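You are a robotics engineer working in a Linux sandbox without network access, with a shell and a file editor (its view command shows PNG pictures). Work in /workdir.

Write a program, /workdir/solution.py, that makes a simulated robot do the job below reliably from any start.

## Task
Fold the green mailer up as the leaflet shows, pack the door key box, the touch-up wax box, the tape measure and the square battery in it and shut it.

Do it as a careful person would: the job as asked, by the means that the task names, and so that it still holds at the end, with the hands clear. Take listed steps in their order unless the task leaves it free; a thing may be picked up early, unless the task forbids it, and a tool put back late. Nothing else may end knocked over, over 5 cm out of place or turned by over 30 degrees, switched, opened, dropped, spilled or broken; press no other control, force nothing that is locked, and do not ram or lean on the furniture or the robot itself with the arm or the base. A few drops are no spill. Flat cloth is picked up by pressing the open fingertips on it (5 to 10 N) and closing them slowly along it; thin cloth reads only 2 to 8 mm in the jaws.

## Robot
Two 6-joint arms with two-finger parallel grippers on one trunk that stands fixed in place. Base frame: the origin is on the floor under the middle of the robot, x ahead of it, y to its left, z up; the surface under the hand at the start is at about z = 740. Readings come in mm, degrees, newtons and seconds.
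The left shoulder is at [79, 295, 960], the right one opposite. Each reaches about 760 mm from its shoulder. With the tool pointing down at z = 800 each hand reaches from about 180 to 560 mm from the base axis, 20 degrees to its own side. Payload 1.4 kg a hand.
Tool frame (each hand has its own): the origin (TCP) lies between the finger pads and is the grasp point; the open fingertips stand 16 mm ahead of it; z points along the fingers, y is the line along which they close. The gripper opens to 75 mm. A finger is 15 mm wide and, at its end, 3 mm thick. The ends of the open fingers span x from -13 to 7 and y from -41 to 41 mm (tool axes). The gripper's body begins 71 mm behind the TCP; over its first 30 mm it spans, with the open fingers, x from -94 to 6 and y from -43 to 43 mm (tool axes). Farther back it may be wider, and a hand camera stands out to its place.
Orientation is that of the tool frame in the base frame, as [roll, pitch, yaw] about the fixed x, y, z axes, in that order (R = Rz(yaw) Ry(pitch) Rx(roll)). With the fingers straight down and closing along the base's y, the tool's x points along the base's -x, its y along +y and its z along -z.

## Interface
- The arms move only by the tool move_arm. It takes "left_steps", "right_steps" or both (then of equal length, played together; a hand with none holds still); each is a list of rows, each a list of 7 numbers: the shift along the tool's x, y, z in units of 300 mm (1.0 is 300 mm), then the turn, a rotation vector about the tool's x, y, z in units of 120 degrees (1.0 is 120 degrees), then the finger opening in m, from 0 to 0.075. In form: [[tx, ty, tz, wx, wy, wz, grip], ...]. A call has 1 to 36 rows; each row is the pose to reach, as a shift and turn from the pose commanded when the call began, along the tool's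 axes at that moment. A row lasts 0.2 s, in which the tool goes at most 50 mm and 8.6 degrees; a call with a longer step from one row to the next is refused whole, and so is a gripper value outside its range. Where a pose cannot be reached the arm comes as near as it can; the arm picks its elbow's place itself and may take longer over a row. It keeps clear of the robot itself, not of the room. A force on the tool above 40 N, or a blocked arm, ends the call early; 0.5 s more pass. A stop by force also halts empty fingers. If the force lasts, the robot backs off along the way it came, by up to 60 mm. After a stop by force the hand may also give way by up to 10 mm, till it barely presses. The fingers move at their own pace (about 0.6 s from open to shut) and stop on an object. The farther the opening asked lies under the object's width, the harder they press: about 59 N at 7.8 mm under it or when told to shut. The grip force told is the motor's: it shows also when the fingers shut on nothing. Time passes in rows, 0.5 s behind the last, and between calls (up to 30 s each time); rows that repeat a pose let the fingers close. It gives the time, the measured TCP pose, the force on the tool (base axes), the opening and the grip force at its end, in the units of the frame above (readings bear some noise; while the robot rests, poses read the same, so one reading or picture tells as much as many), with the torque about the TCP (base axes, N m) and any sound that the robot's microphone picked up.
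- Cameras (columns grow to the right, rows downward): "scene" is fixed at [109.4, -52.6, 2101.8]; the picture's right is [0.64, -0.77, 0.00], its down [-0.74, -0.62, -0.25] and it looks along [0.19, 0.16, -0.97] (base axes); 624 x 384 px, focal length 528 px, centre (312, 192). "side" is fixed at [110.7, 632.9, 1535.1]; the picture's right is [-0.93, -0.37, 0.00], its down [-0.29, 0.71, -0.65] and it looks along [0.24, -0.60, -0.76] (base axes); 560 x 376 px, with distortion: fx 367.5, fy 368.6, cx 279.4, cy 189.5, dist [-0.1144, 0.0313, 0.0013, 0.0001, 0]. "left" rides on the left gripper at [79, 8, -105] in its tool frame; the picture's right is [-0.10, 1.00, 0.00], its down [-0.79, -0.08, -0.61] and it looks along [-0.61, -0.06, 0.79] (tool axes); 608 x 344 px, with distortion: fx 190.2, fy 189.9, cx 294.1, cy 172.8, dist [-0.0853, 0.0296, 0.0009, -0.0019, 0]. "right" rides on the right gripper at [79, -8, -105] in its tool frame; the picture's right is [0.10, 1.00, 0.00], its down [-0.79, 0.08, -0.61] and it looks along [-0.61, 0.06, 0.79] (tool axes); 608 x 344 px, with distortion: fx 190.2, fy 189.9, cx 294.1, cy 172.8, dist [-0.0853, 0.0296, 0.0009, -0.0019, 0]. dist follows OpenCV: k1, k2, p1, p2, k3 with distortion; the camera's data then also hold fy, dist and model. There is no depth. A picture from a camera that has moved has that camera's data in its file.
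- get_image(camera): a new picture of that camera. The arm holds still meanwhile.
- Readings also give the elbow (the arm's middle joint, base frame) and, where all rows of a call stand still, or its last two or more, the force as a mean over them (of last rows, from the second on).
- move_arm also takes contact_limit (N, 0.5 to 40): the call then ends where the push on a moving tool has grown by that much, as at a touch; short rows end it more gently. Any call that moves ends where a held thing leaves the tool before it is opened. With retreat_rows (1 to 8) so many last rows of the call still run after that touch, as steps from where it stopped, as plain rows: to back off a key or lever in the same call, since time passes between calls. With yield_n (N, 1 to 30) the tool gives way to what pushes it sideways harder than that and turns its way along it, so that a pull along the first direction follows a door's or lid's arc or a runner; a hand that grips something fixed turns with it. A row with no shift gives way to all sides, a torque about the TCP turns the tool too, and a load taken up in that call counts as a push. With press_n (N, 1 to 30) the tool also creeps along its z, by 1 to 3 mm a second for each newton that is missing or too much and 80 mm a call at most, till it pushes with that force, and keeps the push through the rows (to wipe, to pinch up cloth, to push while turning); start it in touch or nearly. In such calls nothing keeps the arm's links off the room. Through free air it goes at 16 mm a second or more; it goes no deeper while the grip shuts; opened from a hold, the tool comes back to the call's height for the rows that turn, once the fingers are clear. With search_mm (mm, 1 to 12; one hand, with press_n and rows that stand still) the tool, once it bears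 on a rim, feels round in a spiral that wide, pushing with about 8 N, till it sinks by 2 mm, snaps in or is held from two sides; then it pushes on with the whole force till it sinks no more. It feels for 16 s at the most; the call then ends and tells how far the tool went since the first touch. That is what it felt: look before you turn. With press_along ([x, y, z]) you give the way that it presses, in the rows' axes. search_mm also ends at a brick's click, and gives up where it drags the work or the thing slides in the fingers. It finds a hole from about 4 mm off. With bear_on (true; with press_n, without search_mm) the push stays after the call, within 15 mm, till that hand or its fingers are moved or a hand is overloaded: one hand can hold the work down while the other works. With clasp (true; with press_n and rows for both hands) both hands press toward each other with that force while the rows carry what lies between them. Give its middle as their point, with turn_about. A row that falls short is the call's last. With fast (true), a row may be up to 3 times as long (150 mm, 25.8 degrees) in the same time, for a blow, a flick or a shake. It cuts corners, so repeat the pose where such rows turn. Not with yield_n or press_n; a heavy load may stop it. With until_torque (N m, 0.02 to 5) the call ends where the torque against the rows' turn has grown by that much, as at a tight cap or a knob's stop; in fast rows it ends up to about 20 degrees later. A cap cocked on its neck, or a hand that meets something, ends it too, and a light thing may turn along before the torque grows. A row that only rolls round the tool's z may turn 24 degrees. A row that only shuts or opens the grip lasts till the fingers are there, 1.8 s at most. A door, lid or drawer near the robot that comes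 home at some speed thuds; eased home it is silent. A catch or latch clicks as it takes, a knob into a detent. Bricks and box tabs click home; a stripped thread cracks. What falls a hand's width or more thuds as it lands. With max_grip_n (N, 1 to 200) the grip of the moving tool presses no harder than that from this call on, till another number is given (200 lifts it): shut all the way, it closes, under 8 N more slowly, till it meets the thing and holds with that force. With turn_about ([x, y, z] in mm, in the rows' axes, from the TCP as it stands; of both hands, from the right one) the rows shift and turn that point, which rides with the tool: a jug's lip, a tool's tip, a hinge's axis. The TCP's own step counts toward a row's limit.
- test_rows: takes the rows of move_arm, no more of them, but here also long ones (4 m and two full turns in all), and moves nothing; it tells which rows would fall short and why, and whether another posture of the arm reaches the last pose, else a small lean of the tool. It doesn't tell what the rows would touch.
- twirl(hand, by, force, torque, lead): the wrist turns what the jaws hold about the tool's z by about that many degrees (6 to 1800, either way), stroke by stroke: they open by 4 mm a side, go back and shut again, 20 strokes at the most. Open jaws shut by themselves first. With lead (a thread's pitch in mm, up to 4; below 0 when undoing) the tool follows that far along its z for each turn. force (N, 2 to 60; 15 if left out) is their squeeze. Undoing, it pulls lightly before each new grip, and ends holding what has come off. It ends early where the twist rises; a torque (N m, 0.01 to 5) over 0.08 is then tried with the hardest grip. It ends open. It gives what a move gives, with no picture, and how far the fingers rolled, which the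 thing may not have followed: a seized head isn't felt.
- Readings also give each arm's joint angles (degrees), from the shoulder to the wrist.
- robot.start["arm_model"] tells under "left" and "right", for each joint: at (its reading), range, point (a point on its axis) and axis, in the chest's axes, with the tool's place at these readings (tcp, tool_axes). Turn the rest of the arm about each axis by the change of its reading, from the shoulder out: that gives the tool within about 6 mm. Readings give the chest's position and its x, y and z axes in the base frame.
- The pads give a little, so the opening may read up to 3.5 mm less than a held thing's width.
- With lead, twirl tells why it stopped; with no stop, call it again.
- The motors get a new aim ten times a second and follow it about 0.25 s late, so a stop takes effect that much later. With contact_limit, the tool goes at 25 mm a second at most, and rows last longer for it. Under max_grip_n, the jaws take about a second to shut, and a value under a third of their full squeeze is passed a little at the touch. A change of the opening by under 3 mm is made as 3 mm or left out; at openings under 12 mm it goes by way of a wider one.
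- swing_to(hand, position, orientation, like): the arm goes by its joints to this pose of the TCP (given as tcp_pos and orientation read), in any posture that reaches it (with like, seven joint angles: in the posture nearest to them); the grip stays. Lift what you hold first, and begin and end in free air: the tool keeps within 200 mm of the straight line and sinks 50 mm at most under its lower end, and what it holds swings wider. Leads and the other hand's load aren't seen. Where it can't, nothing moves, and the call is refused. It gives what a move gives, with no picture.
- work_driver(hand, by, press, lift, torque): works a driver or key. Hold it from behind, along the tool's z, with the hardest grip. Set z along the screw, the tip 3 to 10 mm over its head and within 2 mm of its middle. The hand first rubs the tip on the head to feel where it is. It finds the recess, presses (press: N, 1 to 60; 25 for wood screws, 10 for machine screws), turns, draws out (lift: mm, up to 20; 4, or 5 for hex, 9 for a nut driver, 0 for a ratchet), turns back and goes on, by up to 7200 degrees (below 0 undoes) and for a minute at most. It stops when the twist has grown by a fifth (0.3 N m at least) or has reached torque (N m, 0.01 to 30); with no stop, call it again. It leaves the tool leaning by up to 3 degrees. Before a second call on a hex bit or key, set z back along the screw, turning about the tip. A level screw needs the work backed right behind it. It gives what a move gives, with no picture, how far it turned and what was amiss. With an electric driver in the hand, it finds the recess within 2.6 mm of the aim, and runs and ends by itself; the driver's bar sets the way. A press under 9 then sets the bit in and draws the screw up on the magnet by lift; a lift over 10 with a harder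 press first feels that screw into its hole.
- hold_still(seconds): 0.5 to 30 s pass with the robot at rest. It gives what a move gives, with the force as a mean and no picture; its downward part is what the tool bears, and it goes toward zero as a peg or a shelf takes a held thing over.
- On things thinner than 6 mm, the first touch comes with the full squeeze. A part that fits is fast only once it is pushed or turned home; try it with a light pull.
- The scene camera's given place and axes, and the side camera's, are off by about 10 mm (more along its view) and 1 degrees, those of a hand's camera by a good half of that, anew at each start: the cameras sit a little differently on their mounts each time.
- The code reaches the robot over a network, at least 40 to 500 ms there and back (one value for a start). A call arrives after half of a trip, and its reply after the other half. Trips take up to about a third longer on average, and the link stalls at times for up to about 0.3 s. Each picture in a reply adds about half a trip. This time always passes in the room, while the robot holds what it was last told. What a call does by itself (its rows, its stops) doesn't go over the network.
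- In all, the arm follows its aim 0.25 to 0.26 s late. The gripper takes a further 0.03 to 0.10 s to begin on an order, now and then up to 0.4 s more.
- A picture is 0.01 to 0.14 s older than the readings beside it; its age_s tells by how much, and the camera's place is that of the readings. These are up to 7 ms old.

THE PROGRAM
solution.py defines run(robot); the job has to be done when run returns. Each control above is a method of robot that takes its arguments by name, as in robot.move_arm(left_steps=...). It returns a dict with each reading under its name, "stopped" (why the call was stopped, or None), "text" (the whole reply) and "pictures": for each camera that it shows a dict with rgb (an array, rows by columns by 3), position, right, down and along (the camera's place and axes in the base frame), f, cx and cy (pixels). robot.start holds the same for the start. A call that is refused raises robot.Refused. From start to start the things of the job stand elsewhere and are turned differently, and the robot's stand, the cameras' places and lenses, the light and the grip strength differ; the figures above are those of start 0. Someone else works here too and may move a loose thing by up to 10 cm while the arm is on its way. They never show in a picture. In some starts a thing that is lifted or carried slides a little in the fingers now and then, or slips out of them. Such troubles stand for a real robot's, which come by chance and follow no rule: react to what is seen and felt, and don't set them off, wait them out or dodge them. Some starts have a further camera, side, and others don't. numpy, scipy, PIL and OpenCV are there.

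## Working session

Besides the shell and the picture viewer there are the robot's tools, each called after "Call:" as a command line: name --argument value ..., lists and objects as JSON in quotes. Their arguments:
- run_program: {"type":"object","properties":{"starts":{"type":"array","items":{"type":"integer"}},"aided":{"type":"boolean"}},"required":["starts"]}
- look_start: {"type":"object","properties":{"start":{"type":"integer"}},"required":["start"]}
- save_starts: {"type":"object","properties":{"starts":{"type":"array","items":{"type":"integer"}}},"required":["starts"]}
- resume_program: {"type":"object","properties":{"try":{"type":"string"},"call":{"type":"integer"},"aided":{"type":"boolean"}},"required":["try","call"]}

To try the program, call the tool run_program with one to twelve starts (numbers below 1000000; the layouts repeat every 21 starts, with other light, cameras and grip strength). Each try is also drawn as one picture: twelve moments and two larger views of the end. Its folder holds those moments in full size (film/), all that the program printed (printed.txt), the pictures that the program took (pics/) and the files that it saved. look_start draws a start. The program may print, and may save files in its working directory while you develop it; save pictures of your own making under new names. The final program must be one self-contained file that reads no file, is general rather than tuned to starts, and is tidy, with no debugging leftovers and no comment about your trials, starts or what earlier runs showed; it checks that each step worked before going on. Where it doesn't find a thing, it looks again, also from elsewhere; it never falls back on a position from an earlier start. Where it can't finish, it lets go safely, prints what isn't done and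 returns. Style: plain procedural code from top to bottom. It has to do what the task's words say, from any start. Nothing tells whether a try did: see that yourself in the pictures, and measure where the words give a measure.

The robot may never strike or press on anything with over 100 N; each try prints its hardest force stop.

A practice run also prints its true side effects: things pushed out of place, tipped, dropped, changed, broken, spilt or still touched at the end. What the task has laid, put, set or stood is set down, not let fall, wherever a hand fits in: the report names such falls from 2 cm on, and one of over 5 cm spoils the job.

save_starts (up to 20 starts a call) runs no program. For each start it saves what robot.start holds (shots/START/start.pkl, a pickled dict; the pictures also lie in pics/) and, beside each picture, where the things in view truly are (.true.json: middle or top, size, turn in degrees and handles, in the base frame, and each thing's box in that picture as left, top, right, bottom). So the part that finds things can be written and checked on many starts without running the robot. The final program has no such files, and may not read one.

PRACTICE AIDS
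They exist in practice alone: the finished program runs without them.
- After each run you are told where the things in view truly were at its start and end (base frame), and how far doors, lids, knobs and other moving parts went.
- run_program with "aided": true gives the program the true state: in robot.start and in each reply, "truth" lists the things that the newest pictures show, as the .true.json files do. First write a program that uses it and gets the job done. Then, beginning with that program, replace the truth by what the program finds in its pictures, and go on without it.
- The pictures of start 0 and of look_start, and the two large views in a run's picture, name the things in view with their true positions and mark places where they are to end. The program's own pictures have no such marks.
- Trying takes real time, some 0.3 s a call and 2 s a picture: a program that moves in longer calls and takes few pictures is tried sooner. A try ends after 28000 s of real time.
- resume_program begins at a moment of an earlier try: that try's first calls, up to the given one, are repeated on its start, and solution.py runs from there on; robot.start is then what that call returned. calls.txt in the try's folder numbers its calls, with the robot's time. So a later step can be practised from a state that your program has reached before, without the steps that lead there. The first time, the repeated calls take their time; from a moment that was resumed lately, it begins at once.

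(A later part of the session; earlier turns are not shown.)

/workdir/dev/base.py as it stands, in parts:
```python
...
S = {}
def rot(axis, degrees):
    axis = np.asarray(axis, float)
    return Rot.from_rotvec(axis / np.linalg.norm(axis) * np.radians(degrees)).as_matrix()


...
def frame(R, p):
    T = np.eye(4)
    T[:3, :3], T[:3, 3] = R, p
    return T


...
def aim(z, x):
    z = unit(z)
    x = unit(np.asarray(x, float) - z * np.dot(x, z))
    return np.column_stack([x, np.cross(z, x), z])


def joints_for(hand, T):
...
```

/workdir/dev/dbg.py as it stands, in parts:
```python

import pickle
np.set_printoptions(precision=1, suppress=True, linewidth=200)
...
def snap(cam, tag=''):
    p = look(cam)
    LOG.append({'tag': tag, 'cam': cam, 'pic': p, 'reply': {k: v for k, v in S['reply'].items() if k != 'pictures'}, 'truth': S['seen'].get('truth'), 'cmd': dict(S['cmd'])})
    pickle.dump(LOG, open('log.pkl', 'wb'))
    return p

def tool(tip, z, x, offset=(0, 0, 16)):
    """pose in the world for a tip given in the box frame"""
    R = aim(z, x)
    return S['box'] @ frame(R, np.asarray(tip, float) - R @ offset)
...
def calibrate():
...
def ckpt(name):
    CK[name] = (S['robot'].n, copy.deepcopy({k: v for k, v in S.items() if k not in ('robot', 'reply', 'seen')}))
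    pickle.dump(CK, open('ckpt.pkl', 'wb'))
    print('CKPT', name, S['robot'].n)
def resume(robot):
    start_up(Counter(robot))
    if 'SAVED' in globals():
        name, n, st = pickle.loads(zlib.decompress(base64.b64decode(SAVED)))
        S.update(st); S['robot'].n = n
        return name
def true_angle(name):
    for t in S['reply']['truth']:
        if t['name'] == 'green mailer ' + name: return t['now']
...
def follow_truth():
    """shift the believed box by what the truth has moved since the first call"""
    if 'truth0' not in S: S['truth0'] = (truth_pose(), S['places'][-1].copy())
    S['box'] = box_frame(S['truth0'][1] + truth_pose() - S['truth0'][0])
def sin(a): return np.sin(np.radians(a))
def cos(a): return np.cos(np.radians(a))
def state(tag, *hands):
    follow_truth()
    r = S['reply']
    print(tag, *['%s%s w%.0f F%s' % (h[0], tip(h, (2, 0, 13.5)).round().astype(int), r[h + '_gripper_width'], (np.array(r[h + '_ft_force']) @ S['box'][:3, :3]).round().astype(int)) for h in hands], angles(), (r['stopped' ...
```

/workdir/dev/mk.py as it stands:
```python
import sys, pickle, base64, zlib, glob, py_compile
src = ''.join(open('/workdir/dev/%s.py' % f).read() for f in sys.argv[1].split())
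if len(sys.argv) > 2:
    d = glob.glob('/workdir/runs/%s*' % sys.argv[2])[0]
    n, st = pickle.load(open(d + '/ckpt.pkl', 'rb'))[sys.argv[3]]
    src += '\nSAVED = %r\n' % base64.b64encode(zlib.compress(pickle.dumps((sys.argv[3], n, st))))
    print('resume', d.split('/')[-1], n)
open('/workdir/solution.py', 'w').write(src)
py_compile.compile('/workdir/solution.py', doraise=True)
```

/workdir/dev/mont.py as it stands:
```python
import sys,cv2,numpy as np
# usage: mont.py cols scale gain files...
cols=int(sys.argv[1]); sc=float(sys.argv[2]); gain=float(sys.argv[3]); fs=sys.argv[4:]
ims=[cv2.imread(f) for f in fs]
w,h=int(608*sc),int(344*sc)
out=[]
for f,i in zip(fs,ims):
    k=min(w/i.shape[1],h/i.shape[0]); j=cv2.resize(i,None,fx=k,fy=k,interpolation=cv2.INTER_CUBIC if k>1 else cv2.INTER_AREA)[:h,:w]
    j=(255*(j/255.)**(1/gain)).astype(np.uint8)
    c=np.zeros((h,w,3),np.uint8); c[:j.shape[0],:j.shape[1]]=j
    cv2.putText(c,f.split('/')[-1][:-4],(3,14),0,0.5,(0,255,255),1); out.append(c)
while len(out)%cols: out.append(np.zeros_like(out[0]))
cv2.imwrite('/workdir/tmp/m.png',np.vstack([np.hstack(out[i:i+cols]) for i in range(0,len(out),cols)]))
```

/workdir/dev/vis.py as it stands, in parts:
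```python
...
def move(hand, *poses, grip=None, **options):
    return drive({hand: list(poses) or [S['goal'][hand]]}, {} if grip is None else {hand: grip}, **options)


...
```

Call:
resume_program --try "009_start13" --call 21 --aided true

```text
start 13: the program ran to its end; ended at 122 s after 29 calls; force stops 0; side effects: welcome box is still touched; welcome box front is still touched; picture: runs/017_start13/film.png
truly, at the start (base frame, mm): green mailer middle [422.0, -1.0, 741.0], turned -81.0 degrees; door key box middle [590.0, 307.0, 748.0], turned 7.0 degrees; green mailer inside top [426.0, -1.0, 743.0], turned -81.0 degrees; touch-up wax box middle [395.0, 419.0, 748.0], turned -72.0 degrees; tape measure middle [575.0, -184.0, 748.0], turned 52.0 degrees; square battery middle [389.0, -312.0, 748.0], turned 158.0 degrees; green mailer right front ear middle [358.0, -121.0, 741.0], turned to -0.0 degrees (shut 90.0, open 0.0); green mailer right wall top middle [445.0, -150.0, 741.0], turned to 0.0 degrees (shut 90.0, open 0.0); green mailer right outer wall middle [440.0, -118.0, 741.0], turned to -0.0 degrees (shut 90.0, open 0.0); green mailer right inner wall middle [450.0, -181.0, 741.0], turned to 0.0 degrees (shut 90.0, open 0.0); green mailer front wall middle [341.0, -14.0, 741.0], turned to 0.0 degrees (shut 90.0, open 0.0); green mailer right back ear middle [519.0, -97.0, 741.0], turned to 0.0 degrees (shut 90.0, open 0.0); green mailer back wall middle [505.0, 11.0, 741.0], turned to -0.0 degrees (shut 90.0, open 0.0); green mailer right lid wing middle [600.0, -74.0, 741.0], turned to 0.0 degrees (shut 90.0, open 0.0); green mailer left front ear middle [325.0, 94.0, 741.0], turned to -0.0 degrees (shut 90.0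, open 0.0); green mailer left outer wall middle [405.0, 115.0, 741.0], turned to -0.0 degrees (shut 90.0, open 0.0)
truly, at the end (base frame, mm): green mailer middle [455.0, -10.0, 741.0], turned -65.0 degrees; door key box middle [590.0, 307.0, 748.0], turned 7.0 degrees; green mailer inside top [459.0, -8.0, 743.0], turned -65.0 degrees; touch-up wax box middle [395.0, 419.0, 748.0], turned -72.0 degrees; tape measure middle [613.0, -176.0, 748.0], turned 36.0 degrees; square battery middle [389.0, -312.0, 748.0], turned 158.0 degrees; green mailer right front ear middle [427.0, -143.0, 744.0], turned to -0.0 degrees (shut 90.0, open 0.0); green mailer left outer wall middle [405.0, 97.0, 742.0], turned to 0.6 degrees (shut 90.0, open 0.0); green mailer front wall middle [380.0, -45.0, 744.0], turned to 4.4 degrees (shut 90.0, open 0.0); green mailer left wall top middle [391.0, 126.0, 742.0], turned to 0.0 degrees (shut 90.0, open 0.0); green mailer left back ear middle [483.0, 123.0, 742.0], turned to 1.3 degrees (shut 90.0, open 0.0); green mailer left front ear middle [335.0, 54.0, 744.0], turned to 0.8 degrees (shut 90.0, open 0.0); green mailer back wall middle [530.0, 26.0, 742.0], turned to 0.1 degrees (shut 90.0, open 0.0); green mailer left inner wall middle [378.0, 155.0, 743.0], turned to -0.0 degrees (shut 90.0, open 0.0); green mailer right outer wall middle [505.0, -116.0, 742.0], turned to 0.2 degrees (shut 90.0, open 0.0); green mailer right wall top middle [519.0, -145.0, 742.0], turned to -0.1 degrees (shut 90.0, open 0.0)
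truly, parts that move: green mailer right front ear turns from 90 (shut) to 0 (open) degrees: -0 at the start, -0 to -0 on the way, -0 at the end; green mailer right wall top turns from 90 (shut) to 0 (open) degrees: 0 at the start, -0.1 to 0 on the way, -0.1 at the end; green mailer right outer wall turns from 90 (shut) to 0 (open) degrees: -0 at the start, -0.2 to 0.4 on the way, 0.2 at the end; green mailer right inner wall turns from 90 (shut) to 0 (open) degrees: 0 at the start, 0 to 0 on the way, -0 at the end; green mailer front wall turns from 90 (shut) to 0 (open) degrees: 0 at the start, 0 to 18.7 on the way, 4.4 at the end; green mailer right back ear turns from 90 (shut) to 0 (open) degrees: 0 at the start, 0 to 0 on the way, 0 at the end; green mailer back wall turns from 90 (shut) to 0 (open) degrees: -0 at the start, -0 to 0.1 on the way, 0.1 at the end; green mailer right lid wing turns from 90 (shut) to 0 (open) degrees: 0 at the start, 0 to 0 on the way, 0 at the end
press l[-57 -78   1] w75 F[-4 -2 24] box[422.0, -1.0, 741.0] y-81.0 t0   
shut l[-58 -78   1] w67 F[-4 -4 24] box[420.0, -2.0, 741.0] y-81.0 t0   
rolled l[-58 -76  11] w66 F[-3 -6 17] box[420.0, -2.0, 741.0] y-81.0 t0 FW=18   
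low r[  70 -122    6] w0 F[ 1 -3  4] box[420.0, -2.0, 741.0] y-81.0 t0 FW=19   
under r[  67 -107    2] w0 F[  3 -12  11] box[421.0, -2.0, 741.0] y-81.0 t0 FW=19   
open l[-57 -80  12] w74 F[ 3  0 20] box[421.0, -1.0, 741.0] y-81.0 t0 FW=17   
off l[-58 -82  39] w75 F[ 0  0 -3] box[424.0, 0.0, 742.0] y-79.0 t0 FW=8   
hold l[-56   1  10] w39 F[-10  -6  24] box[426.0, -1.0, 741.0] y-79.0 t0 FW=7   
CKPT under 35
at 45 r[  64 -111   12] w0 F[ 1 -2 -7] box[431.0, -3.0, 742.0] y-77.0 t0 FW=14   
back r[  60 -116    1] w0 F[ 3 -7 14] box[435.0, -4.0, 741.0] y-74.0 t0 FW=5   
at 70 r[  59 -112   15] w0 F[ 3 -7 -1] box[445.0, -6.0, 743.0] y-69.0 t1 FW=15 LBE=1 LOW=2   
back r[  48 -109    7] w0 F[1 0 2] box[454.0, -8.0, 741.0] y-65.0 t0 FW=4 LBE=1   
at 90 r[ 55 -53  44] w0 F[-1 -5  2] box[454.0, -8.0, 741.0] y-65.0 t0 FW=4 LBE=1   
back r[ 56 -99   7] w0 F[0 0 4] box[454.0, -8.0, 741.0] y-65.0 t0 FW=4 LBE=1   
at 110 r[ 55 -40  41] w0 F[ 0 -6  1] box[454.0, -8.0, 741.0] y-65.0 t0 FW=4 LBE=1   
back r[ 56 -98   8] w0 F[1 0 4] box[454.0, -8.0, 741.0] y-65.0 t0 FW=4 LBE=1   
at 130 r[ 54 -28  35] w0 F[-1 -5  2] box[455.0, -9.0, 741.0] y-65.0 t0 FW=4 LBE=1   
back r[ 57 -97   8] w0 F[1 0 3] box[455.0, -9.0, 741.0] y-65.0 t0 FW=4 LBE=1   
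at 150 r[ 54 -19  22] w0 F[ 0 -4  2] box[455.0, -9.0, 741.0] y-65.0 t0 FW=4 LBE=1   
back r[ 56 -97   7] w0 F[1 0 4] box[455.0, -9.0, 741.0] y-65.0 t0 FW=4 LBE=1   
later box[455.0, -10.0, 741.0] y-65.0 t0 FW=4 LBE=1
```

```bash
cd /workdir; cat > dev/e7.py <<'EOF'

def run(robot):
    resume(robot)
    follow_truth()
    T = (2, 0, 13.5)
    move('right', tool([45, 0, 30], [-0.4, 0, -1], [0, -1, 0]), tool([200, -50, 120], [-0.4, 0, -1], [0, -1, 0]))
    def pose(a, w, z, va=-40):
        R = rot(X, -a) @ aim([0, 0, -1], [-1, 0, 0])
        s = np.sign(R[1, 1])
        return S['box'] @ frame(R, np.array([-45, va, z]) - R @ [0, s * w / 2, 13.5])
    width = lambda: S['reply']['left_gripper_width']
    for k, (top, va) in enumerate(((20, -40), (35, -41), (40, -43), (40, -43))):
        move('left', pose(-2.5, 75, 30, va), grip=75, max_grip_n=200)
        move('left', pose(-2.5, 75, 10, va), step=8, rest=1)
        if k == 0: snap('left')
        move('left', pose(-2.5, 75, -38, va), rest=1, step=5); state('press', 'left')
        move('left', grip=0, max_grip_n=12, rest=3); state('shut', 'left')
        if width() < 20: break
        for a in range(10, top + 1, 10):
            move('left', pose(a, width(), -38, va), turn=3); state('rolled %d' % a, 'left')
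        move('left', grip=75, rest=2); state('open', 'left')
        move('left', pose(a, 75, 25, va), step=10); state('off', 'left')
        if true_angle('front wall') > 40: break
    ckpt('up')
    def held(a, r=35, z=-4):
        R = rot(X, -(a - 90)) @ aim([0, 0, -1], [-1, 0, 0])
        return S['box'] @ frame(R, np.array([-45, -54 - r * cos(a), 1.5 + z + r * sin(a)]))
    for top in (90, 110, 130, 150):
        a0 = max(65, true_angle('front wall'))
        move('left', held(a0, 90), grip=75, max_grip_n=200)
        move('left', held(a0, 35, 0), step=8, rest=1)
        move('left', grip=0, rest=2); state('grip', 'left')
        move('left', *[held(a) for a in np.linspace(a0, top, 6)], rest=2); state('at %d' % top, 'left')
        move('left', held(top - 15), held(top - 30))
        move('left', grip=75, rest=2); state('open', 'left')
        move('left', held(top - 30, 90), step=10); state('off', 'left')
        S['reply'] = robot.hold_still(seconds=5); state('later')
    snap('side')
EOF
python3 dev/mk.py "base cam model vis dbg e7" 009 held
```

```text
resume 009_start13 21
```

Call:
resume_program --try "009_start13" --call 21 --aided true

```text
start 13: the program ran to its end; ended at 183 s after 72 calls; force stops 1, the hardest at 40 N; side effects: none; picture: runs/018_start13/film.png
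truly, at the start (base frame, mm): green mailer middle [422.0, -1.0, 741.0], turned -81.0 degrees; door key box middle [590.0, 307.0, 748.0], turned 7.0 degrees; green mailer inside top [426.0, -1.0, 743.0], turned -81.0 degrees; touch-up wax box middle [395.0, 419.0, 748.0], turned -72.0 degrees; tape measure middle [575.0, -184.0, 748.0], turned 52.0 degrees; square battery middle [389.0, -312.0, 748.0], turned 158.0 degrees; green mailer right front ear middle [358.0, -121.0, 741.0], turned to -0.0 degrees (shut 90.0, open 0.0); green mailer right wall top middle [445.0, -150.0, 741.0], turned to 0.0 degrees (shut 90.0, open 0.0); green mailer right outer wall middle [440.0, -118.0, 741.0], turned to -0.0 degrees (shut 90.0, open 0.0); green mailer right inner wall middle [450.0, -181.0, 741.0], turned to 0.0 degrees (shut 90.0, open 0.0); green mailer front wall middle [341.0, -14.0, 741.0], turned to 0.0 degrees (shut 90.0, open 0.0); green mailer right back ear middle [519.0, -97.0, 741.0], turned to 0.0 degrees (shut 90.0, open 0.0); green mailer back wall middle [505.0, 11.0, 741.0], turned to -0.0 degrees (shut 90.0, open 0.0); green mailer right lid wing middle [600.0, -74.0, 741.0], turned to 0.0 degrees (shut 90.0, open 0.0); green mailer left front ear middle [325.0, 94.0, 741.0], turned to -0.0 degrees (shut 90.0, open 0.0); green mailer left outer wall middle [405.0, 115.0, 741.0], turned to -0.0 degrees (shut 90.0, open 0.0)
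truly, at the end (base frame, mm): green mailer middle [454.0, 2.0, 742.0], turned -81.0 degrees; door key box middle [590.0, 307.0, 748.0], turned 7.0 degrees; green mailer inside top [458.0, 3.0, 743.0], turned -81.0 degrees; touch-up wax box middle [395.0, 419.0, 748.0], turned -72.0 degrees; tape measure middle [575.0, -184.0, 748.0], turned 52.0 degrees; square battery middle [389.0, -312.0, 748.0], turned 158.0 degrees; green mailer front wall middle [374.0, -11.0, 751.0], turned to 18.9 degrees (shut 90.0, open 0.0); green mailer left front ear middle [358.0, 97.0, 751.0], turned to -0.0 degrees (shut 90.0, open 0.0); green mailer left outer wall middle [436.0, 118.0, 742.0], turned to 0.3 degrees (shut 90.0, open 0.0); green mailer right front ear middle [392.0, -118.0, 751.0], turned to -0.0 degrees (shut 90.0, open 0.0); green mailer right inner wall middle [483.0, -177.0, 742.0], turned to -0.0 degrees (shut 90.0, open 0.0); green mailer right wall top middle [478.0, -146.0, 742.0], turned to -0.0 degrees (shut 90.0, open 0.0); green mailer left wall top middle [431.0, 150.0, 742.0], turned to -0.0 degrees (shut 90.0, open 0.0); green mailer back wall middle [536.0, 15.0, 742.0], turned to 0.1 degrees (shut 90.0, open 0.0); green mailer right outer wall middle [473.0, -114.0, 742.0], turned to 0.2 degrees (shut 90.0, open 0.0); green mailer left back ear middle [518.0, 122.0, 742.0], turned to 0.2 degrees (shut 90.0, open 0.0)
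truly, parts that move: green mailer right front ear turns from 90 (shut) to 0 (open) degrees: -0 at the start, -0 to -0 on the way, -0 at the end; green mailer right wall top turns from 90 (shut) to 0 (open) degrees: 0 at the start, 0 to 0 on the way, -0 at the end; green mailer right outer wall turns from 90 (shut) to 0 (open) degrees: -0 at the start, -0 to 0.3 on the way, 0.2 at the end; green mailer right inner wall turns from 90 (shut) to 0 (open) degrees: 0 at the start, 0 to 0 on the way, -0 at the end; green mailer front wall turns from 90 (shut) to 0 (open) degrees: 0 at the start, 0 to 45.3 on the way, 18.9 at the end; green mailer right back ear turns from 90 (shut) to 0 (open) degrees: 0 at the start, 0 to 0.2 on the way, 0.2 at the end; green mailer back wall turns from 90 (shut) to 0 (open) degrees: -0 at the start, -0.1 to 0.1 on the way, 0.1 at the end; green mailer right lid wing turns from 90 (shut) to 0 (open) degrees: 0 at the start, 0 to 0 on the way, 0 at the end
.0, -0.7,)
CKPT up 60
grip l[-47 -82  25] w0 F[3 4 0] box[430.0, -1.0, 742.0] y-81.0 t0 FW=19   (SHORT n: row 1 (row 1: joint 4 at its end (1 is at the shoulder); short by 9.0 mm and 2.0 degrees)
right_tcp_pos: [400.5, -210.4, 878.9]
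right_orientation: [157.1, -0.4, -170.4]
right_ft_force: [-1.0, -0.4,)
at 90 l[-47 -82  25] w0 F[3 3 0] box[430.0, -1.0, 742.0] y-81.0 t0 FW=19   (SHORT n: row 1 (row 1: joint 4 at its end (1 is at the shoulder); short by 5.0 mm and 0.0 degrees)
right_tcp_pos: [400.5, -210.4, 878.9]
right_orientation: [157.1, -0.4, -170.4]
right_ft_force: [-1.2, 0.4, )
open l[-46 -84  26] w75 F[-1  1  0] box[430.0, -1.0, 742.0] y-81.0 t0 FW=19   
off l[-52 -86  76] w75 F[ 0  1 -3] box[430.0, -1.0, 742.0] y-81.0 t0 FW=19   
later box[430.0, -1.0, 742.0] y-81.0 t0 FW=19   
grip l[-43 -78  36] w0 F[ 3  0 -1] box[430.0, -1.0, 742.0] y-81.0 t0 FW=19   
at 110 l[-46 -78  28] w0 F[-8 -9  2] box[430.0, -1.0, 742.0] y-81.0 t0 FW=19   (SHORT n: row 7 (row 7: joint 4 at its end (1 is at the shoulder); short by 3.0 mm and 5.0 degrees)
right_tcp_pos: [400.5, -210.4, 878.9]
right_orientation: [157.1, -0.4, -170.4]
right_ft_force: [-0.2, 0.0, )
open l[-44 -86  29] w74 F[ 5  4 -2] box[430.0, -1.0, 742.0] y-81.0 t0 FW=19   
off l[-43 -85  82] w74 F[ 0  1 -2] box[430.0, -1.0, 742.0] y-81.0 t0 FW=19   
later box[430.0, -1.0, 742.0] y-81.0 t0 FW=19   
grip l[-43 -92  33] w0 F[0 0 2] box[430.0, -1.0, 742.0] y-81.0 t0 FW=19   
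at 130 l[-46 -78  27] w0 F[-7 -8  1] box[430.0, -1.0, 742.0] y-81.0 t0 FW=19   (SHORT  row 13 (row 13: joint 4 at its end (1 is at the shoulder); short by 5.0 mm and 6.0 degrees)
right_tcp_pos: [400.5, -210.4, 878.9]
right_orientation: [157.1, -0.4, -170.4]
right_ft_force: [0.7, 0.0, -)
open l[-26 -61  31] w75 F[-3 -3  0] box[430.0, -1.0, 742.0] y-81.0 t0 FW=19   
off l[-24 -60  85] w75 F[ 0  0 -3] box[430.0, -1.0, 742.0] y-81.0 t0 FW=19   
later box[430.0, -1.0, 742.0] y-81.0 t0 FW=19   
grip l[-22 -97  37] w0 F[ 4  2 -1] box[454.0, 2.0, 742.0] y-81.0 t0 FW=19   
at 150 l[ -60 -101   31] w0 F[1 0 2] box[454.0, 2.0, 742.0] y-81.0 t0 FW=19   (SHORT  row 18 (row 18: joint 4 at its end (1 is at the shoulder); short by 8.0 mm and 4.0 degrees)
right_tcp_pos: [400.5, -210.5, 879.0]
right_orientation: [157.1, -0.4, -170.4]
right_ft_force: [-0.4, 0.1, )
open l[-17 -44  49] w75 F[-8 -8 -2] box[454.0, 2.0, 742.0] y-81.0 t0 FW=19   
off l[-28 -53  96] w75 F[8 7 0] box[454.0, 2.0, 742.0] y-81.0 t0 FW=19   
later box[454.0, 2.0, 742.0] y-81.0 t0 FW=19
```

```bash
cd /workdir; grep -v "^right_" runs/018_start13/printed.txt | cut -c1-190 | head -34; sed -i "s/'(SHORT %s)' % r\['text'\]\[r\['text'\].find('short') - 60:\]\[:200\] if 'short' in r\['text'\] else ''/*['SHORT ' + x[:75] for x in re.findall(r'row \\\\d+: ([^)]*short[^)]*)', r['text'].replace(' (1 is at the shoulder)', ''))[:1]]/; s/^import pickle/import pickle, re/" dev/dbg.py; tail -2 dev/dbg.py
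```

```text
press l[-46 -77   1] w75 F[-5 -1 24] box[422.0, -1.0, 742.0] y-81.0 t0   
shut l[-48 -80   2] w62 F[-2 -3 23] box[421.0, -2.0, 741.0] y-81.0 t0   
rolled 10 l[-47 -79   8] w61 F[-4 -8 19] box[421.0, -2.0, 741.0] y-81.0 t0 FW=14   
rolled 20 l[-47 -77  14] w60 F[-4 -7 16] box[421.0, -2.0, 741.0] y-81.0 t0 FW=25   
open l[-47 -86  18] w74 F[ 1 -1 19] box[423.0, -2.0, 742.0] y-81.0 t0 FW=6   
off l[-44 -80  36] w75 F[ 0  2 -3] box[424.0, -1.0, 742.0] y-81.0 t0 FW=6   
press l[-47 -78   1] w75 F[-4 -4 24] box[424.0, -1.0, 741.0] y-81.0 t0 FW=6   
shut l[-47 -79   1] w63 F[-2 -4 24] box[421.0, -1.0, 741.0] y-81.0 t0 FW=6   
rolled 10 l[-47 -79   8] w60 F[-4 -7 18] box[421.0, -1.0, 741.0] y-81.0 t0 FW=20   
rolled 20 l[-47 -77  14] w60 F[-5 -7 17] box[421.0, -1.0, 741.0] y-81.0 t0 FW=31   
rolled 30 l[-47 -78  18] w54 F[-4 -5 14] box[424.0, -1.0, 741.0] y-81.0 t0 FW=33   
open l[-47 -85  23] w74 F[ 6  5 18] box[424.0, -1.0, 742.0] y-81.0 t0 FW=11   
off l[-39 -82  46] w75 F[ 5  5 -1] box[427.0, 1.0, 742.0] y-82.0 t0 FW=11   
press l[-46 -81   1] w75 F[-3 -2 24] box[427.0, 1.0, 742.0] y-82.0 t0 FW=11   
shut l[-47 -78   1] w65 F[-3 -4 24] box[424.0, 0.0, 742.0] y-82.0 t0 FW=11   
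rolled 10 l[-48 -77   8] w64 F[-3 -7 18] box[424.0, 0.0, 741.0] y-82.0 t0 FW=24   
rolled 20 l[-47 -80  13] w54 F[-4 -5 16] box[427.0, 0.0, 741.0] y-82.0 t0 FW=32   
rolled 30 l[-48 -77  19] w53 F[-3 -6 14] box[427.0, 0.0, 741.0] y-82.0 t0 FW=44   
rolled 40 l[-49 -76  19] w53 F[-12 -15  18] box[428.0, 0.0, 741.0] y-81.0 t0 FW=45   (SHORT n: row 2 (row 2: joint 4 at its end (1 is at the shoulder); short by 7.0 mm and 4.0 degrees)
open l[-50 -86  26] w71 F[6 7 2] box[432.0, -1.0, 742.0] y-81.0 t0 FW=19 stopped in row 1 (left hand): the force on the tool passed i  
off l[-49 -87  27] w75 F[6 6 2] box[432.0, -1.0, 742.0] y-81.0 t0 FW=19   (SHORT n: row 1 (row 1: joint 4 at its end (1 is at the shoulder); short by 4.0 mm and 3.0 degrees)
press l[-49 -87  27] w75 F[5 6 1] box[432.0, -1.0, 742.0] y-81.0 t0 FW=19   (SHORT n: row 1 (row 1: joint 4 at its end (1 is at the shoulder); short by 12.0 mm and 2.0 degrees)
shut l[-48 -81  24] w57 F[4 4 0] box[430.0, -1.0, 742.0] y-80.0 t0 FW=19   (SHORT n: row 1 (row 1: joint 4 at its end (1 is at the shoulder); short by 17.0 mm and 2.0 degrees)
rolled 10 l[-48 -81  24] w42 F[4 3 0] box[430.0, -1.0, 742.0] y-80.0 t0 FW=19   (SHORT n: row 2 (row 2: joint 4 at its end (1 is at the shoulder); short by 10.0 mm and 8.0 degrees)
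rolled 20 l[-48 -81  24] w27 F[4 4 0] box[430.0, -1.0, 742.0] y-80.0 t0 FW=19   (SHORT n: row 1 (row 1: joint 4 at its end (1 is at the shoulder); short by 15.0 mm and 1.0 degrees)
rolled 30 l[-48 -81  24] w15 F[4 4 0] box[430.0, -1.0, 742.0] y-80.0 t0 FW=19   (SHORT n: row 1 (row 1: joint 4 at its end (1 is at the shoulder); short by 15.0 mm and 1.0 degrees)
rolled 40 l[-48 -81  24] w0 F[ 4  3 -1] box[430.0, -1.0, 742.0] y-80.0 t0 FW=19   (SHORT n: row 1 (row 1: joint 4 at its end (1 is at the shoulder); short by 6.0 mm and 2.0 degrees)
open l[-48 -86  28] w75 F[4 4 1] box[430.0, -1.0, 742.0] y-81.0 t0 FW=19   
off l[-48 -86  28] w75 F[4 4 1] box[430.0, -1.0, 742.0] y-81.0 t0 FW=19   (SHORT n: row 1 (row 1: joint 4 at its end (1 is at the shoulder); short by 10.0 mm and 0.0 degrees)
CKPT up 60
grip l[-47 -82  25] w0 F[3 4 0] box[430.0, -1.0, 742.0] y-81.0 t0 FW=19   (SHORT n: row 1 (row 1: joint 4 at its end (1 is at the shoulder); short by 9.0 mm and 2.0 degrees)
at 90 l[-47 -82  25] w0 F[3 3 0] box[430.0, -1.0, 742.0] y-81.0 t0 FW=19   (SHORT n: row 1 (row 1: joint 4 at its end (1 is at the shoulder); short by 5.0 mm and 0.0 degrees)
open l[-46 -84  26] w75 F[-1  1  0] box[430.0, -1.0, 742.0] y-81.0 t0 FW=19   
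off l[-52 -86  76] w75 F[ 0  1 -3] box[430.0, -1.0, 742.0] y-81.0 t0 FW=19   
    r = S['reply']
    print(tag, *['%s%s w%.0f F%s' % (h[0], tip(h, (2, 0, 13.5)).round().astype(int), r[h + '_gripper_width'], (np.array(r[h + '_ft_force']) @ S['box'][:3, :3]).round().astype(int)) for h in hands], angles(), (r['stopped'] or '')[:60], r.get('sound') or '', *['SHORT ' + x[:75] for x in re.findall(r'row \d+: ([^)]*short[^)]*)', r['text'].replace(' (1 is at the shoulder)', ''))[:1]])
```

```bash
cd /workdir
cat > dev/e7.py <<'EOF'

def run(robot):
    resume(robot)
    follow_truth()
    T = (2, 0, 13.5)
    move('right', tool([45, 0, 30], [-0.4, 0, -1], [0, -1, 0]), tool([0, 0, 30], -Z, [-0.4, -1, 0], T), grip=75)
    P = tool([0, 0, -15], -Z, [-0.4, -1, 0], T)
    move('right', P, step=6); state('press', 'right')
    for a in (20, 40, 60, 81):
        move('right', frame(rot(Z, a) @ P[:3, :3], P[:3, 3]), turn=4); state('turn %d' % a, 'right')
    move('right', frame(rot(Z, a) @ P[:3, :3], P[:3, 3] + 60 * Z), step=10); state('off', 'right')
    ckpt('turned')
    def pose(a, w, z, va=-40):
        R = rot(X, -a) @ aim([0, 0, -1], [-1, 0, 0])
        s = np.sign(R[1, 1])
        return S['box'] @ frame(R, np.array([-30, va, z]) - R @ [0, s * w / 2, 13.5])
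    width = lambda: S['reply']['right_gripper_width']
    print([joints_for('right', pose(a, 60, 0))[1] for a in (-60, -30, 0, 30, 45, 60)])
    for k, (top, va) in enumerate(((20, -40), (30, -41), (30, -43))):
        move('right', pose(-2.5, 75, 30, va), grip=75, max_grip_n=200)
        move('right', pose(-2.5, 75, 10, va), step=8, rest=1)
        if k == 0: snap('right')
        move('right', pose(-2.5, 75, -38, va), rest=1, step=5); state('press', 'right')
        move('right', grip=0, max_grip_n=12, rest=3); state('shut', 'right')
        if width() < 20: break
        move('right', pose(top, width(), -38, va), turn=3); state('rolled %d' % top, 'right')
        S['reply'] = robot.hold_still(seconds=20); state('held', 'right')
        move('right', pose(top, width(), -10, va), step=8)
        move('right', grip=75, rest=2)
        move('right', pose(top, 75, 25, va), step=10); state('off', 'right')
        if true_angle('front wall') > 16: break
    ckpt('up')
    snap('side')
EOF
python3 dev/mk.py "base cam model vis dbg e7" 009 held
```

```text
resume 009_start13 21
```

Call:
resume_program --try "009_start13" --call 21 --aided true

```text
start 13: the program ran to its end; ended at 111 s after 22 calls; force stops 1, the hardest at 40 N; side effects: welcome box is still touched; picture: runs/019_start13/film.png
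truly, at the start (base frame, mm): green mailer middle [422.0, -1.0, 741.0], turned -81.0 degrees; door key box middle [590.0, 307.0, 748.0], turned 7.0 degrees; green mailer inside top [426.0, -1.0, 743.0], turned -81.0 degrees; touch-up wax box middle [395.0, 419.0, 748.0], turned -72.0 degrees; tape measure middle [575.0, -184.0, 748.0], turned 52.0 degrees; square battery middle [389.0, -312.0, 748.0], turned 158.0 degrees; green mailer right front ear middle [358.0, -121.0, 741.0], turned to -0.0 degrees (shut 90.0, open 0.0); green mailer right wall top middle [445.0, -150.0, 741.0], turned to 0.0 degrees (shut 90.0, open 0.0); green mailer right outer wall middle [440.0, -118.0, 741.0], turned to -0.0 degrees (shut 90.0, open 0.0); green mailer right inner wall middle [450.0, -181.0, 741.0], turned to 0.0 degrees (shut 90.0, open 0.0); green mailer front wall middle [341.0, -14.0, 741.0], turned to 0.0 degrees (shut 90.0, open 0.0); green mailer right back ear middle [519.0, -97.0, 741.0], turned to 0.0 degrees (shut 90.0, open 0.0); green mailer back wall middle [505.0, 11.0, 741.0], turned to -0.0 degrees (shut 90.0, open 0.0); green mailer right lid wing middle [600.0, -74.0, 741.0], turned to 0.0 degrees (shut 90.0, open 0.0); green mailer left front ear middle [325.0, 94.0, 741.0], turned to -0.0 degrees (shut 90.0, open 0.0); green mailer left outer wall middle [405.0, 115.0, 741.0], turned to -0.0 degrees (shut 90.0, open 0.0)
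truly, at the end (base frame, mm): green mailer middle [437.0, 0.0, 741.0], turned -80.0 degrees; door key box middle [590.0, 307.0, 748.0], turned 7.0 degrees; green mailer inside top [441.0, 1.0, 743.0], turned -80.0 degrees; touch-up wax box middle [395.0, 419.0, 748.0], turned -72.0 degrees; tape measure middle [575.0, -184.0, 748.0], turned 52.0 degrees; square battery middle [389.0, -312.0, 748.0], turned 158.0 degrees; green mailer front wall middle [356.0, -14.0, 742.0], turned to 0.1 degrees (shut 90.0, open 0.0); green mailer left front ear middle [337.0, 93.0, 742.0], turned to 0.0 degrees (shut 90.0, open 0.0); green mailer left outer wall middle [416.0, 116.0, 742.0], turned to 0.5 degrees (shut 90.0, open 0.0); green mailer back wall middle [519.0, 15.0, 742.0], turned to -0.0 degrees (shut 90.0, open 0.0); green mailer left wall top middle [410.0, 148.0, 742.0], turned to 0.0 degrees (shut 90.0, open 0.0); green mailer right front ear middle [376.0, -121.0, 742.0], turned to 0.2 degrees (shut 90.0, open 0.0); green mailer right outer wall middle [458.0, -115.0, 742.0], turned to 0.1 degrees (shut 90.0, open 0.0); green mailer left back ear middle [498.0, 122.0, 742.0], turned to 0.2 degrees (shut 90.0, open 0.0); green mailer left inner wall middle [404.0, 179.0, 742.0], turned to 0.0 degrees (shut 90.0, open 0.0); green mailer right wall top middle [464.0, -147.0, 742.0], turned to -0.0 degrees (shut 90.0, open 0.0)
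truly, parts that move: green mailer right front ear turns from 90 (shut) to 0 (open) degrees: -0 at the start, -0 to 0.2 on the way, 0.2 at the end; green mailer right wall top turns from 90 (shut) to 0 (open) degrees: 0 at the start, 0 to 0 on the way, -0 at the end; green mailer right outer wall turns from 90 (shut) to 0 (open) degrees: -0 at the start, -0 to 0.2 on the way, 0.1 at the end; green mailer right inner wall turns from 90 (shut) to 0 (open) degrees: 0 at the start, 0 to 0 on the way, -0 at the end; green mailer front wall turns from 90 (shut) to 0 (open) degrees: 0 at the start, 0 to 0.2 on the way, 0.1 at the end; green mailer right back ear turns from 90 (shut) to 0 (open) degrees: 0 at the start, 0 to 0 on the way, 0 at the end; green mailer back wall turns from 90 (shut) to 0 (open) degrees: -0 at the start, -0 to -0 on the way, -0 at the end; green mailer right lid wing turns from 90 (shut) to 0 (open) degrees: 0 at the start, 0 to 0 on the way, 0 at the end
press r[-12   1   4] w75 F[-1  5 10] box[423.0, -13.0, 741.0] y-80.0 t0  
turn 20 r[-13  -9   5] w75 F[  5 -10   8] box[424.0, -13.0, 741.0] y-80.0 t0  
turn 40 r[ -9 -16   5] w75 F[  6 -11   8] box[428.0, -13.0, 741.0] y-80.0 t0  
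turn 60 r[ -3 -20   6] w75 F[-4  8  7] box[432.0, -11.0, 741.0] y-79.0 t0  
turn 81 r[  6 -25   7] w75 F[-2  5  6] box[435.0, -9.0, 741.0] y-79.0 t0  
off r[ -7 -15  42] w75 F[ 1 -1 -3] box[436.0, -8.0, 742.0] y-79.0 t0  
CKPT turned 28
[np.float64(2.803080983966254), np.float64(-5.0223158385164055), np.float64(-1.6760407261289743), np.float64(-8.091450903876819), np.float64(-29.229869230741286), np.float64(-51.8414047311266)]
press r[-31 -77   0] w75 F[ 9 -8 27] box[437.0, -7.0, 741.0] y-79.0 t0  
shut r[-31 -76   0] w74 F[ 6 -7 26] box[437.0, -7.0, 741.0] y-79.0 t0  
rolled 20 r[-31 -77   3] w73 F[-2  5  2] box[442.0, -3.0, 741.0] y-79.0 t0 stopped in row 2 (right hand): the force on the tool passed  
held r[-31 -77   3] w72 F[-1  3  1] box[442.0, -3.0, 741.0] y-79.0 t0  
off r[-28 -77  34] w75 F[-2  4 -1] box[444.0, -1.0, 742.0] y-79.0 t0  
press r[-27 -82   5] w74 F[ 5 -3 23] box[444.0, -1.0, 741.0] y-79.0 t0  
shut r[-29 -51   2] w0 F[ 4  3 19] box[437.0, 0.0, 741.0] y-80.0 t0  
CKPT up 41
```

```bash
cd /workdir; python3 - <<'EOF'
import json,glob
for s in range(21):
    d={}
    for f in glob.glob('shots/%d/pics/*.true.json'%s):
        for t in json.load(open(f))['things']: d[t['name']]=t
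    print(s,*['%s(%d,%d,%d)'%(n[:4],*d[n]['centre'][:2],d[n]['yaw']) for n in ('green mailer','door key box','touch-up wax box','tape measure','square battery') if n in d],[n for n in d if not n.startswith('green') and n not in ('door key box','touch-up wax box','tape measure','square battery')])
EOF
python3 dev/mont.py 5 0.62 0.6 $(for s in $(seq 0 19); do echo shots/$s/pics/000_side.png; done)
```

```text
0 gree(306,79,-109) door(444,371,-135) touc(242,336,58) tape(434,-235,77) squa(466,-160,101) []
1 gree(326,-55,-68) door(317,206,-113) touc(403,155,34) tape(398,-315,16) squa(273,-340,-33) []
2 gree(460,10,-78) door(363,311,59) touc(527,296,35) tape(610,-193,87) squa(387,-222,-152) []
3 gree(293,137,-99) door(244,436,144) touc(446,320,-113) tape(374,-161,109) squa(350,-247,-177) []
4 gree(393,-75,75) door(375,189,-17) touc(233,178,99) tape(520,-310,112) squa(362,-402,154) []
5 gree(459,2,-113) door(462,392,-3) touc(582,304,98) tape(521,-241,-108) squa(354,-264,-130) []
6 gree(351,86,-110) door(261,443,-162) touc(522,284,150) tape(242,-227,-148) squa(316,-196,42) []
7 gree(462,6,-107) door(593,325,3) touc(627,218,-138) tape(536,-238,16) squa(443,-317,-90) []
8 gree(286,-30,-112) door(371,364,38) touc(205,171,166) tape(334,-246,-125) squa(346,-352,66) []
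9 gree(424,-58,35) door(543,412,-77) touc(569,267,32) tape(447,-402,131) squa(380,-259,-107) []
10 gree(418,6,-52) door(394,274,-7) touc(287,257,-134) tape(425,-226,115) squa(402,-461,39) []
11 gree(469,137,179) door(395,387,0) touc(521,399,165) tape(532,-152,99) squa(340,-327,-6) []
12 gree(387,-66,-36) door(422,254,26) touc(281,152,44) tape(342,-271,27) squa(642,-276,-44) []
13 gree(422,-1,-81) door(590,307,7) touc(395,419,-72) tape(575,-184,52) squa(389,-312,158) []
14 gree(372,-69,-37) door(304,406,119) touc(393,282,103) tape(393,-274,43) squa(248,-255,-36) []
15 gree(437,38,-119) door(387,284,113) touc(643,134,-82) tape(571,-327,122) squa(428,-313,-113) []
16 gree(402,67,-73) door(484,395,10) touc(351,350,-82) tape(345,-231,-127) squa(559,-150,26) []
17 gree(426,62,111) door(343,474,165) touc(275,203,-168) tape(331,-240,-97) squa(376,-145,112) []
18 gree(458,133,-134) door(373,310,110) touc(575,430,70) tape(408,-279,90) squa(654,-223,89) []
19 gree(430,-11,31) door(458,314,-109) touc(365,317,-28) tape(425,-243,-143) squa(504,-155,-123) []
20 gree(321,58,23) door(461,366,31) touc(230,424,-126) tape(523,-140,-144) squa(187,-117,64) []
```

View /workdir/tmp/m.png

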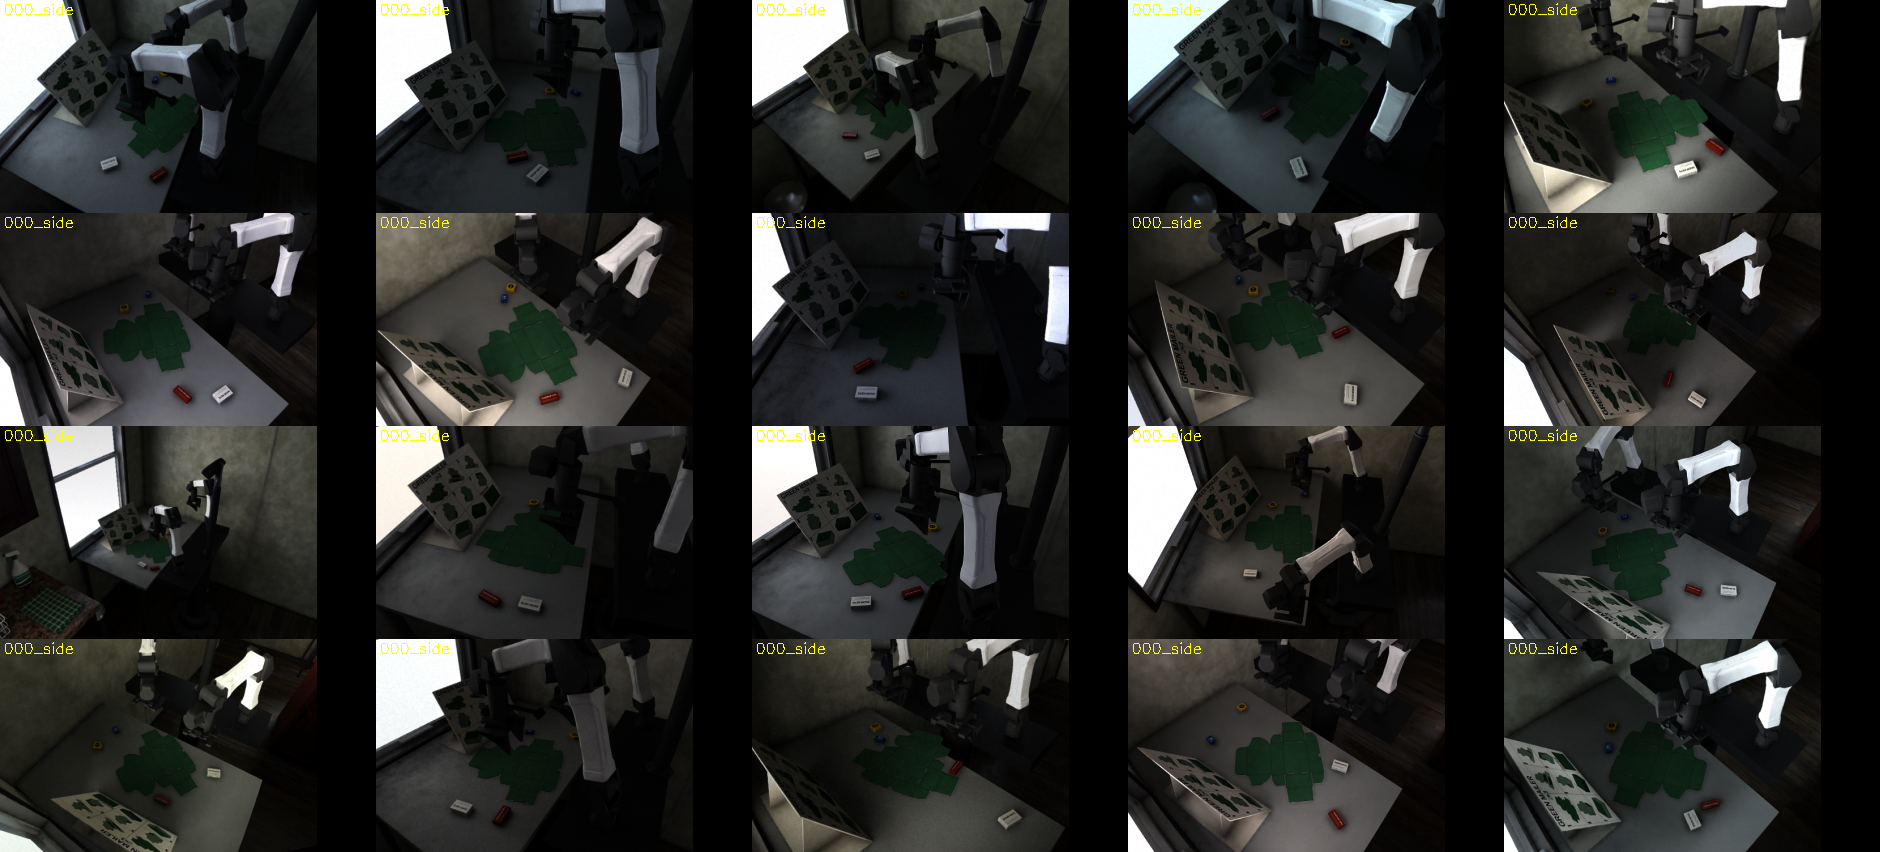

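```bash
cd /workdir; cat > dev/e7.py <<'EOF'

def run(robot):
    T = (2, 0, 13.5)
    h = 'left'
    if not resume(robot):
        calibrate()
        follow_truth()
        ckpt('cal')
    def pose(a, w, z, va=-40):
        R = rot(X, -a) @ aim([0, 0, -1], [1, 0, 0])
        s = np.sign(R[1, 1])
        return S['box'] @ frame(R, np.array([40, va, z]) - R @ [0, s * w / 2, 13.5])
    width = lambda: S['reply'][h + '_gripper_width']
    for k, (top, va) in enumerate(((20, -40), (25, -41))):
        move(h, pose(-2.5, 75, 60, va), pose(-2.5, 75, 30, va), grip=75, max_grip_n=200)
        move(h, pose(-2.5, 75, 10, va), step=8, rest=1)
        if k == 0: snap(h)
        move(h, pose(-2.5, 75, -38, va), rest=1, step=5); state('press', h)
        move(h, grip=0, max_grip_n=12, rest=3); state('shut', h)
        if width() < 20: break
        move(h, pose(top, width(), -38, va), turn=3); state('rolled %d' % top, h)
        S['reply'] = robot.hold_still(seconds=15); state('held', h)
        move(h, pose(top, width(), -10, va), step=8)
        move(h, grip=75, rest=2)
        move(h, pose(top, 75, 25, va), step=10); state('off', h)
        if true_angle('front wall') > 8: break
    ckpt('up')
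    def held(a, r=42, z=-4):
        R = rot(X, -(a - 90)) @ aim([0, 0, -1], [1, 0, 0])
        return S['box'] @ frame(R, np.array([40, -54 - r * cos(a), 1.5 + z + r * sin(a)]))
    R = rot(X, 60) @ aim([0, 0, -1], [1, 0, 0])
    low = lambda v, z: S['box'] @ frame(R, np.array([40, v, z]) - R @ [0, -15 * np.sign(R[2, 1]), 13.5])
    move(h, held(90, 90), low(-140, 40), low(-125, 15), grip=30, max_grip_n=200)
    move(h, low(-120, 5), step=4, rest=1); state('low', h)
    move(h, low(-90, 5), step=5, rest=1); state('under', h)
    snap(h)
    move(h, held(30, 48, 0), grip=0, rest=3); state('grip', h)
    a0 = 30
    for top, wait in ((60, 0), (90, 0), (90, 20), (120, 0), (140, 0), (140, 20), (155, 0)):
        move(h, *[held(a) for a in np.linspace(a0, top, 8)], grip=0, rest=2); state('at %d' % top, h)
        if wait: S['reply'] = robot.hold_still(seconds=wait)
        a0 = max(30, 0.65 * (top - 16))
        move(h, *[held(a, z=0) for a in np.linspace(top, a0, 8)])
        move(h, grip=40, rest=2); state('open', h)
        S['reply'] = robot.hold_still(seconds=3); state('later')
        a0 = true_angle('front wall')
        move(h, held(a0, z=0), rest=1); state('again', h)
        move(h, grip=0, rest=2)
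    snap('side')
EOF
python3 dev/mk.py "base cam model vis dbg e7"
```

```text
(no output)
```

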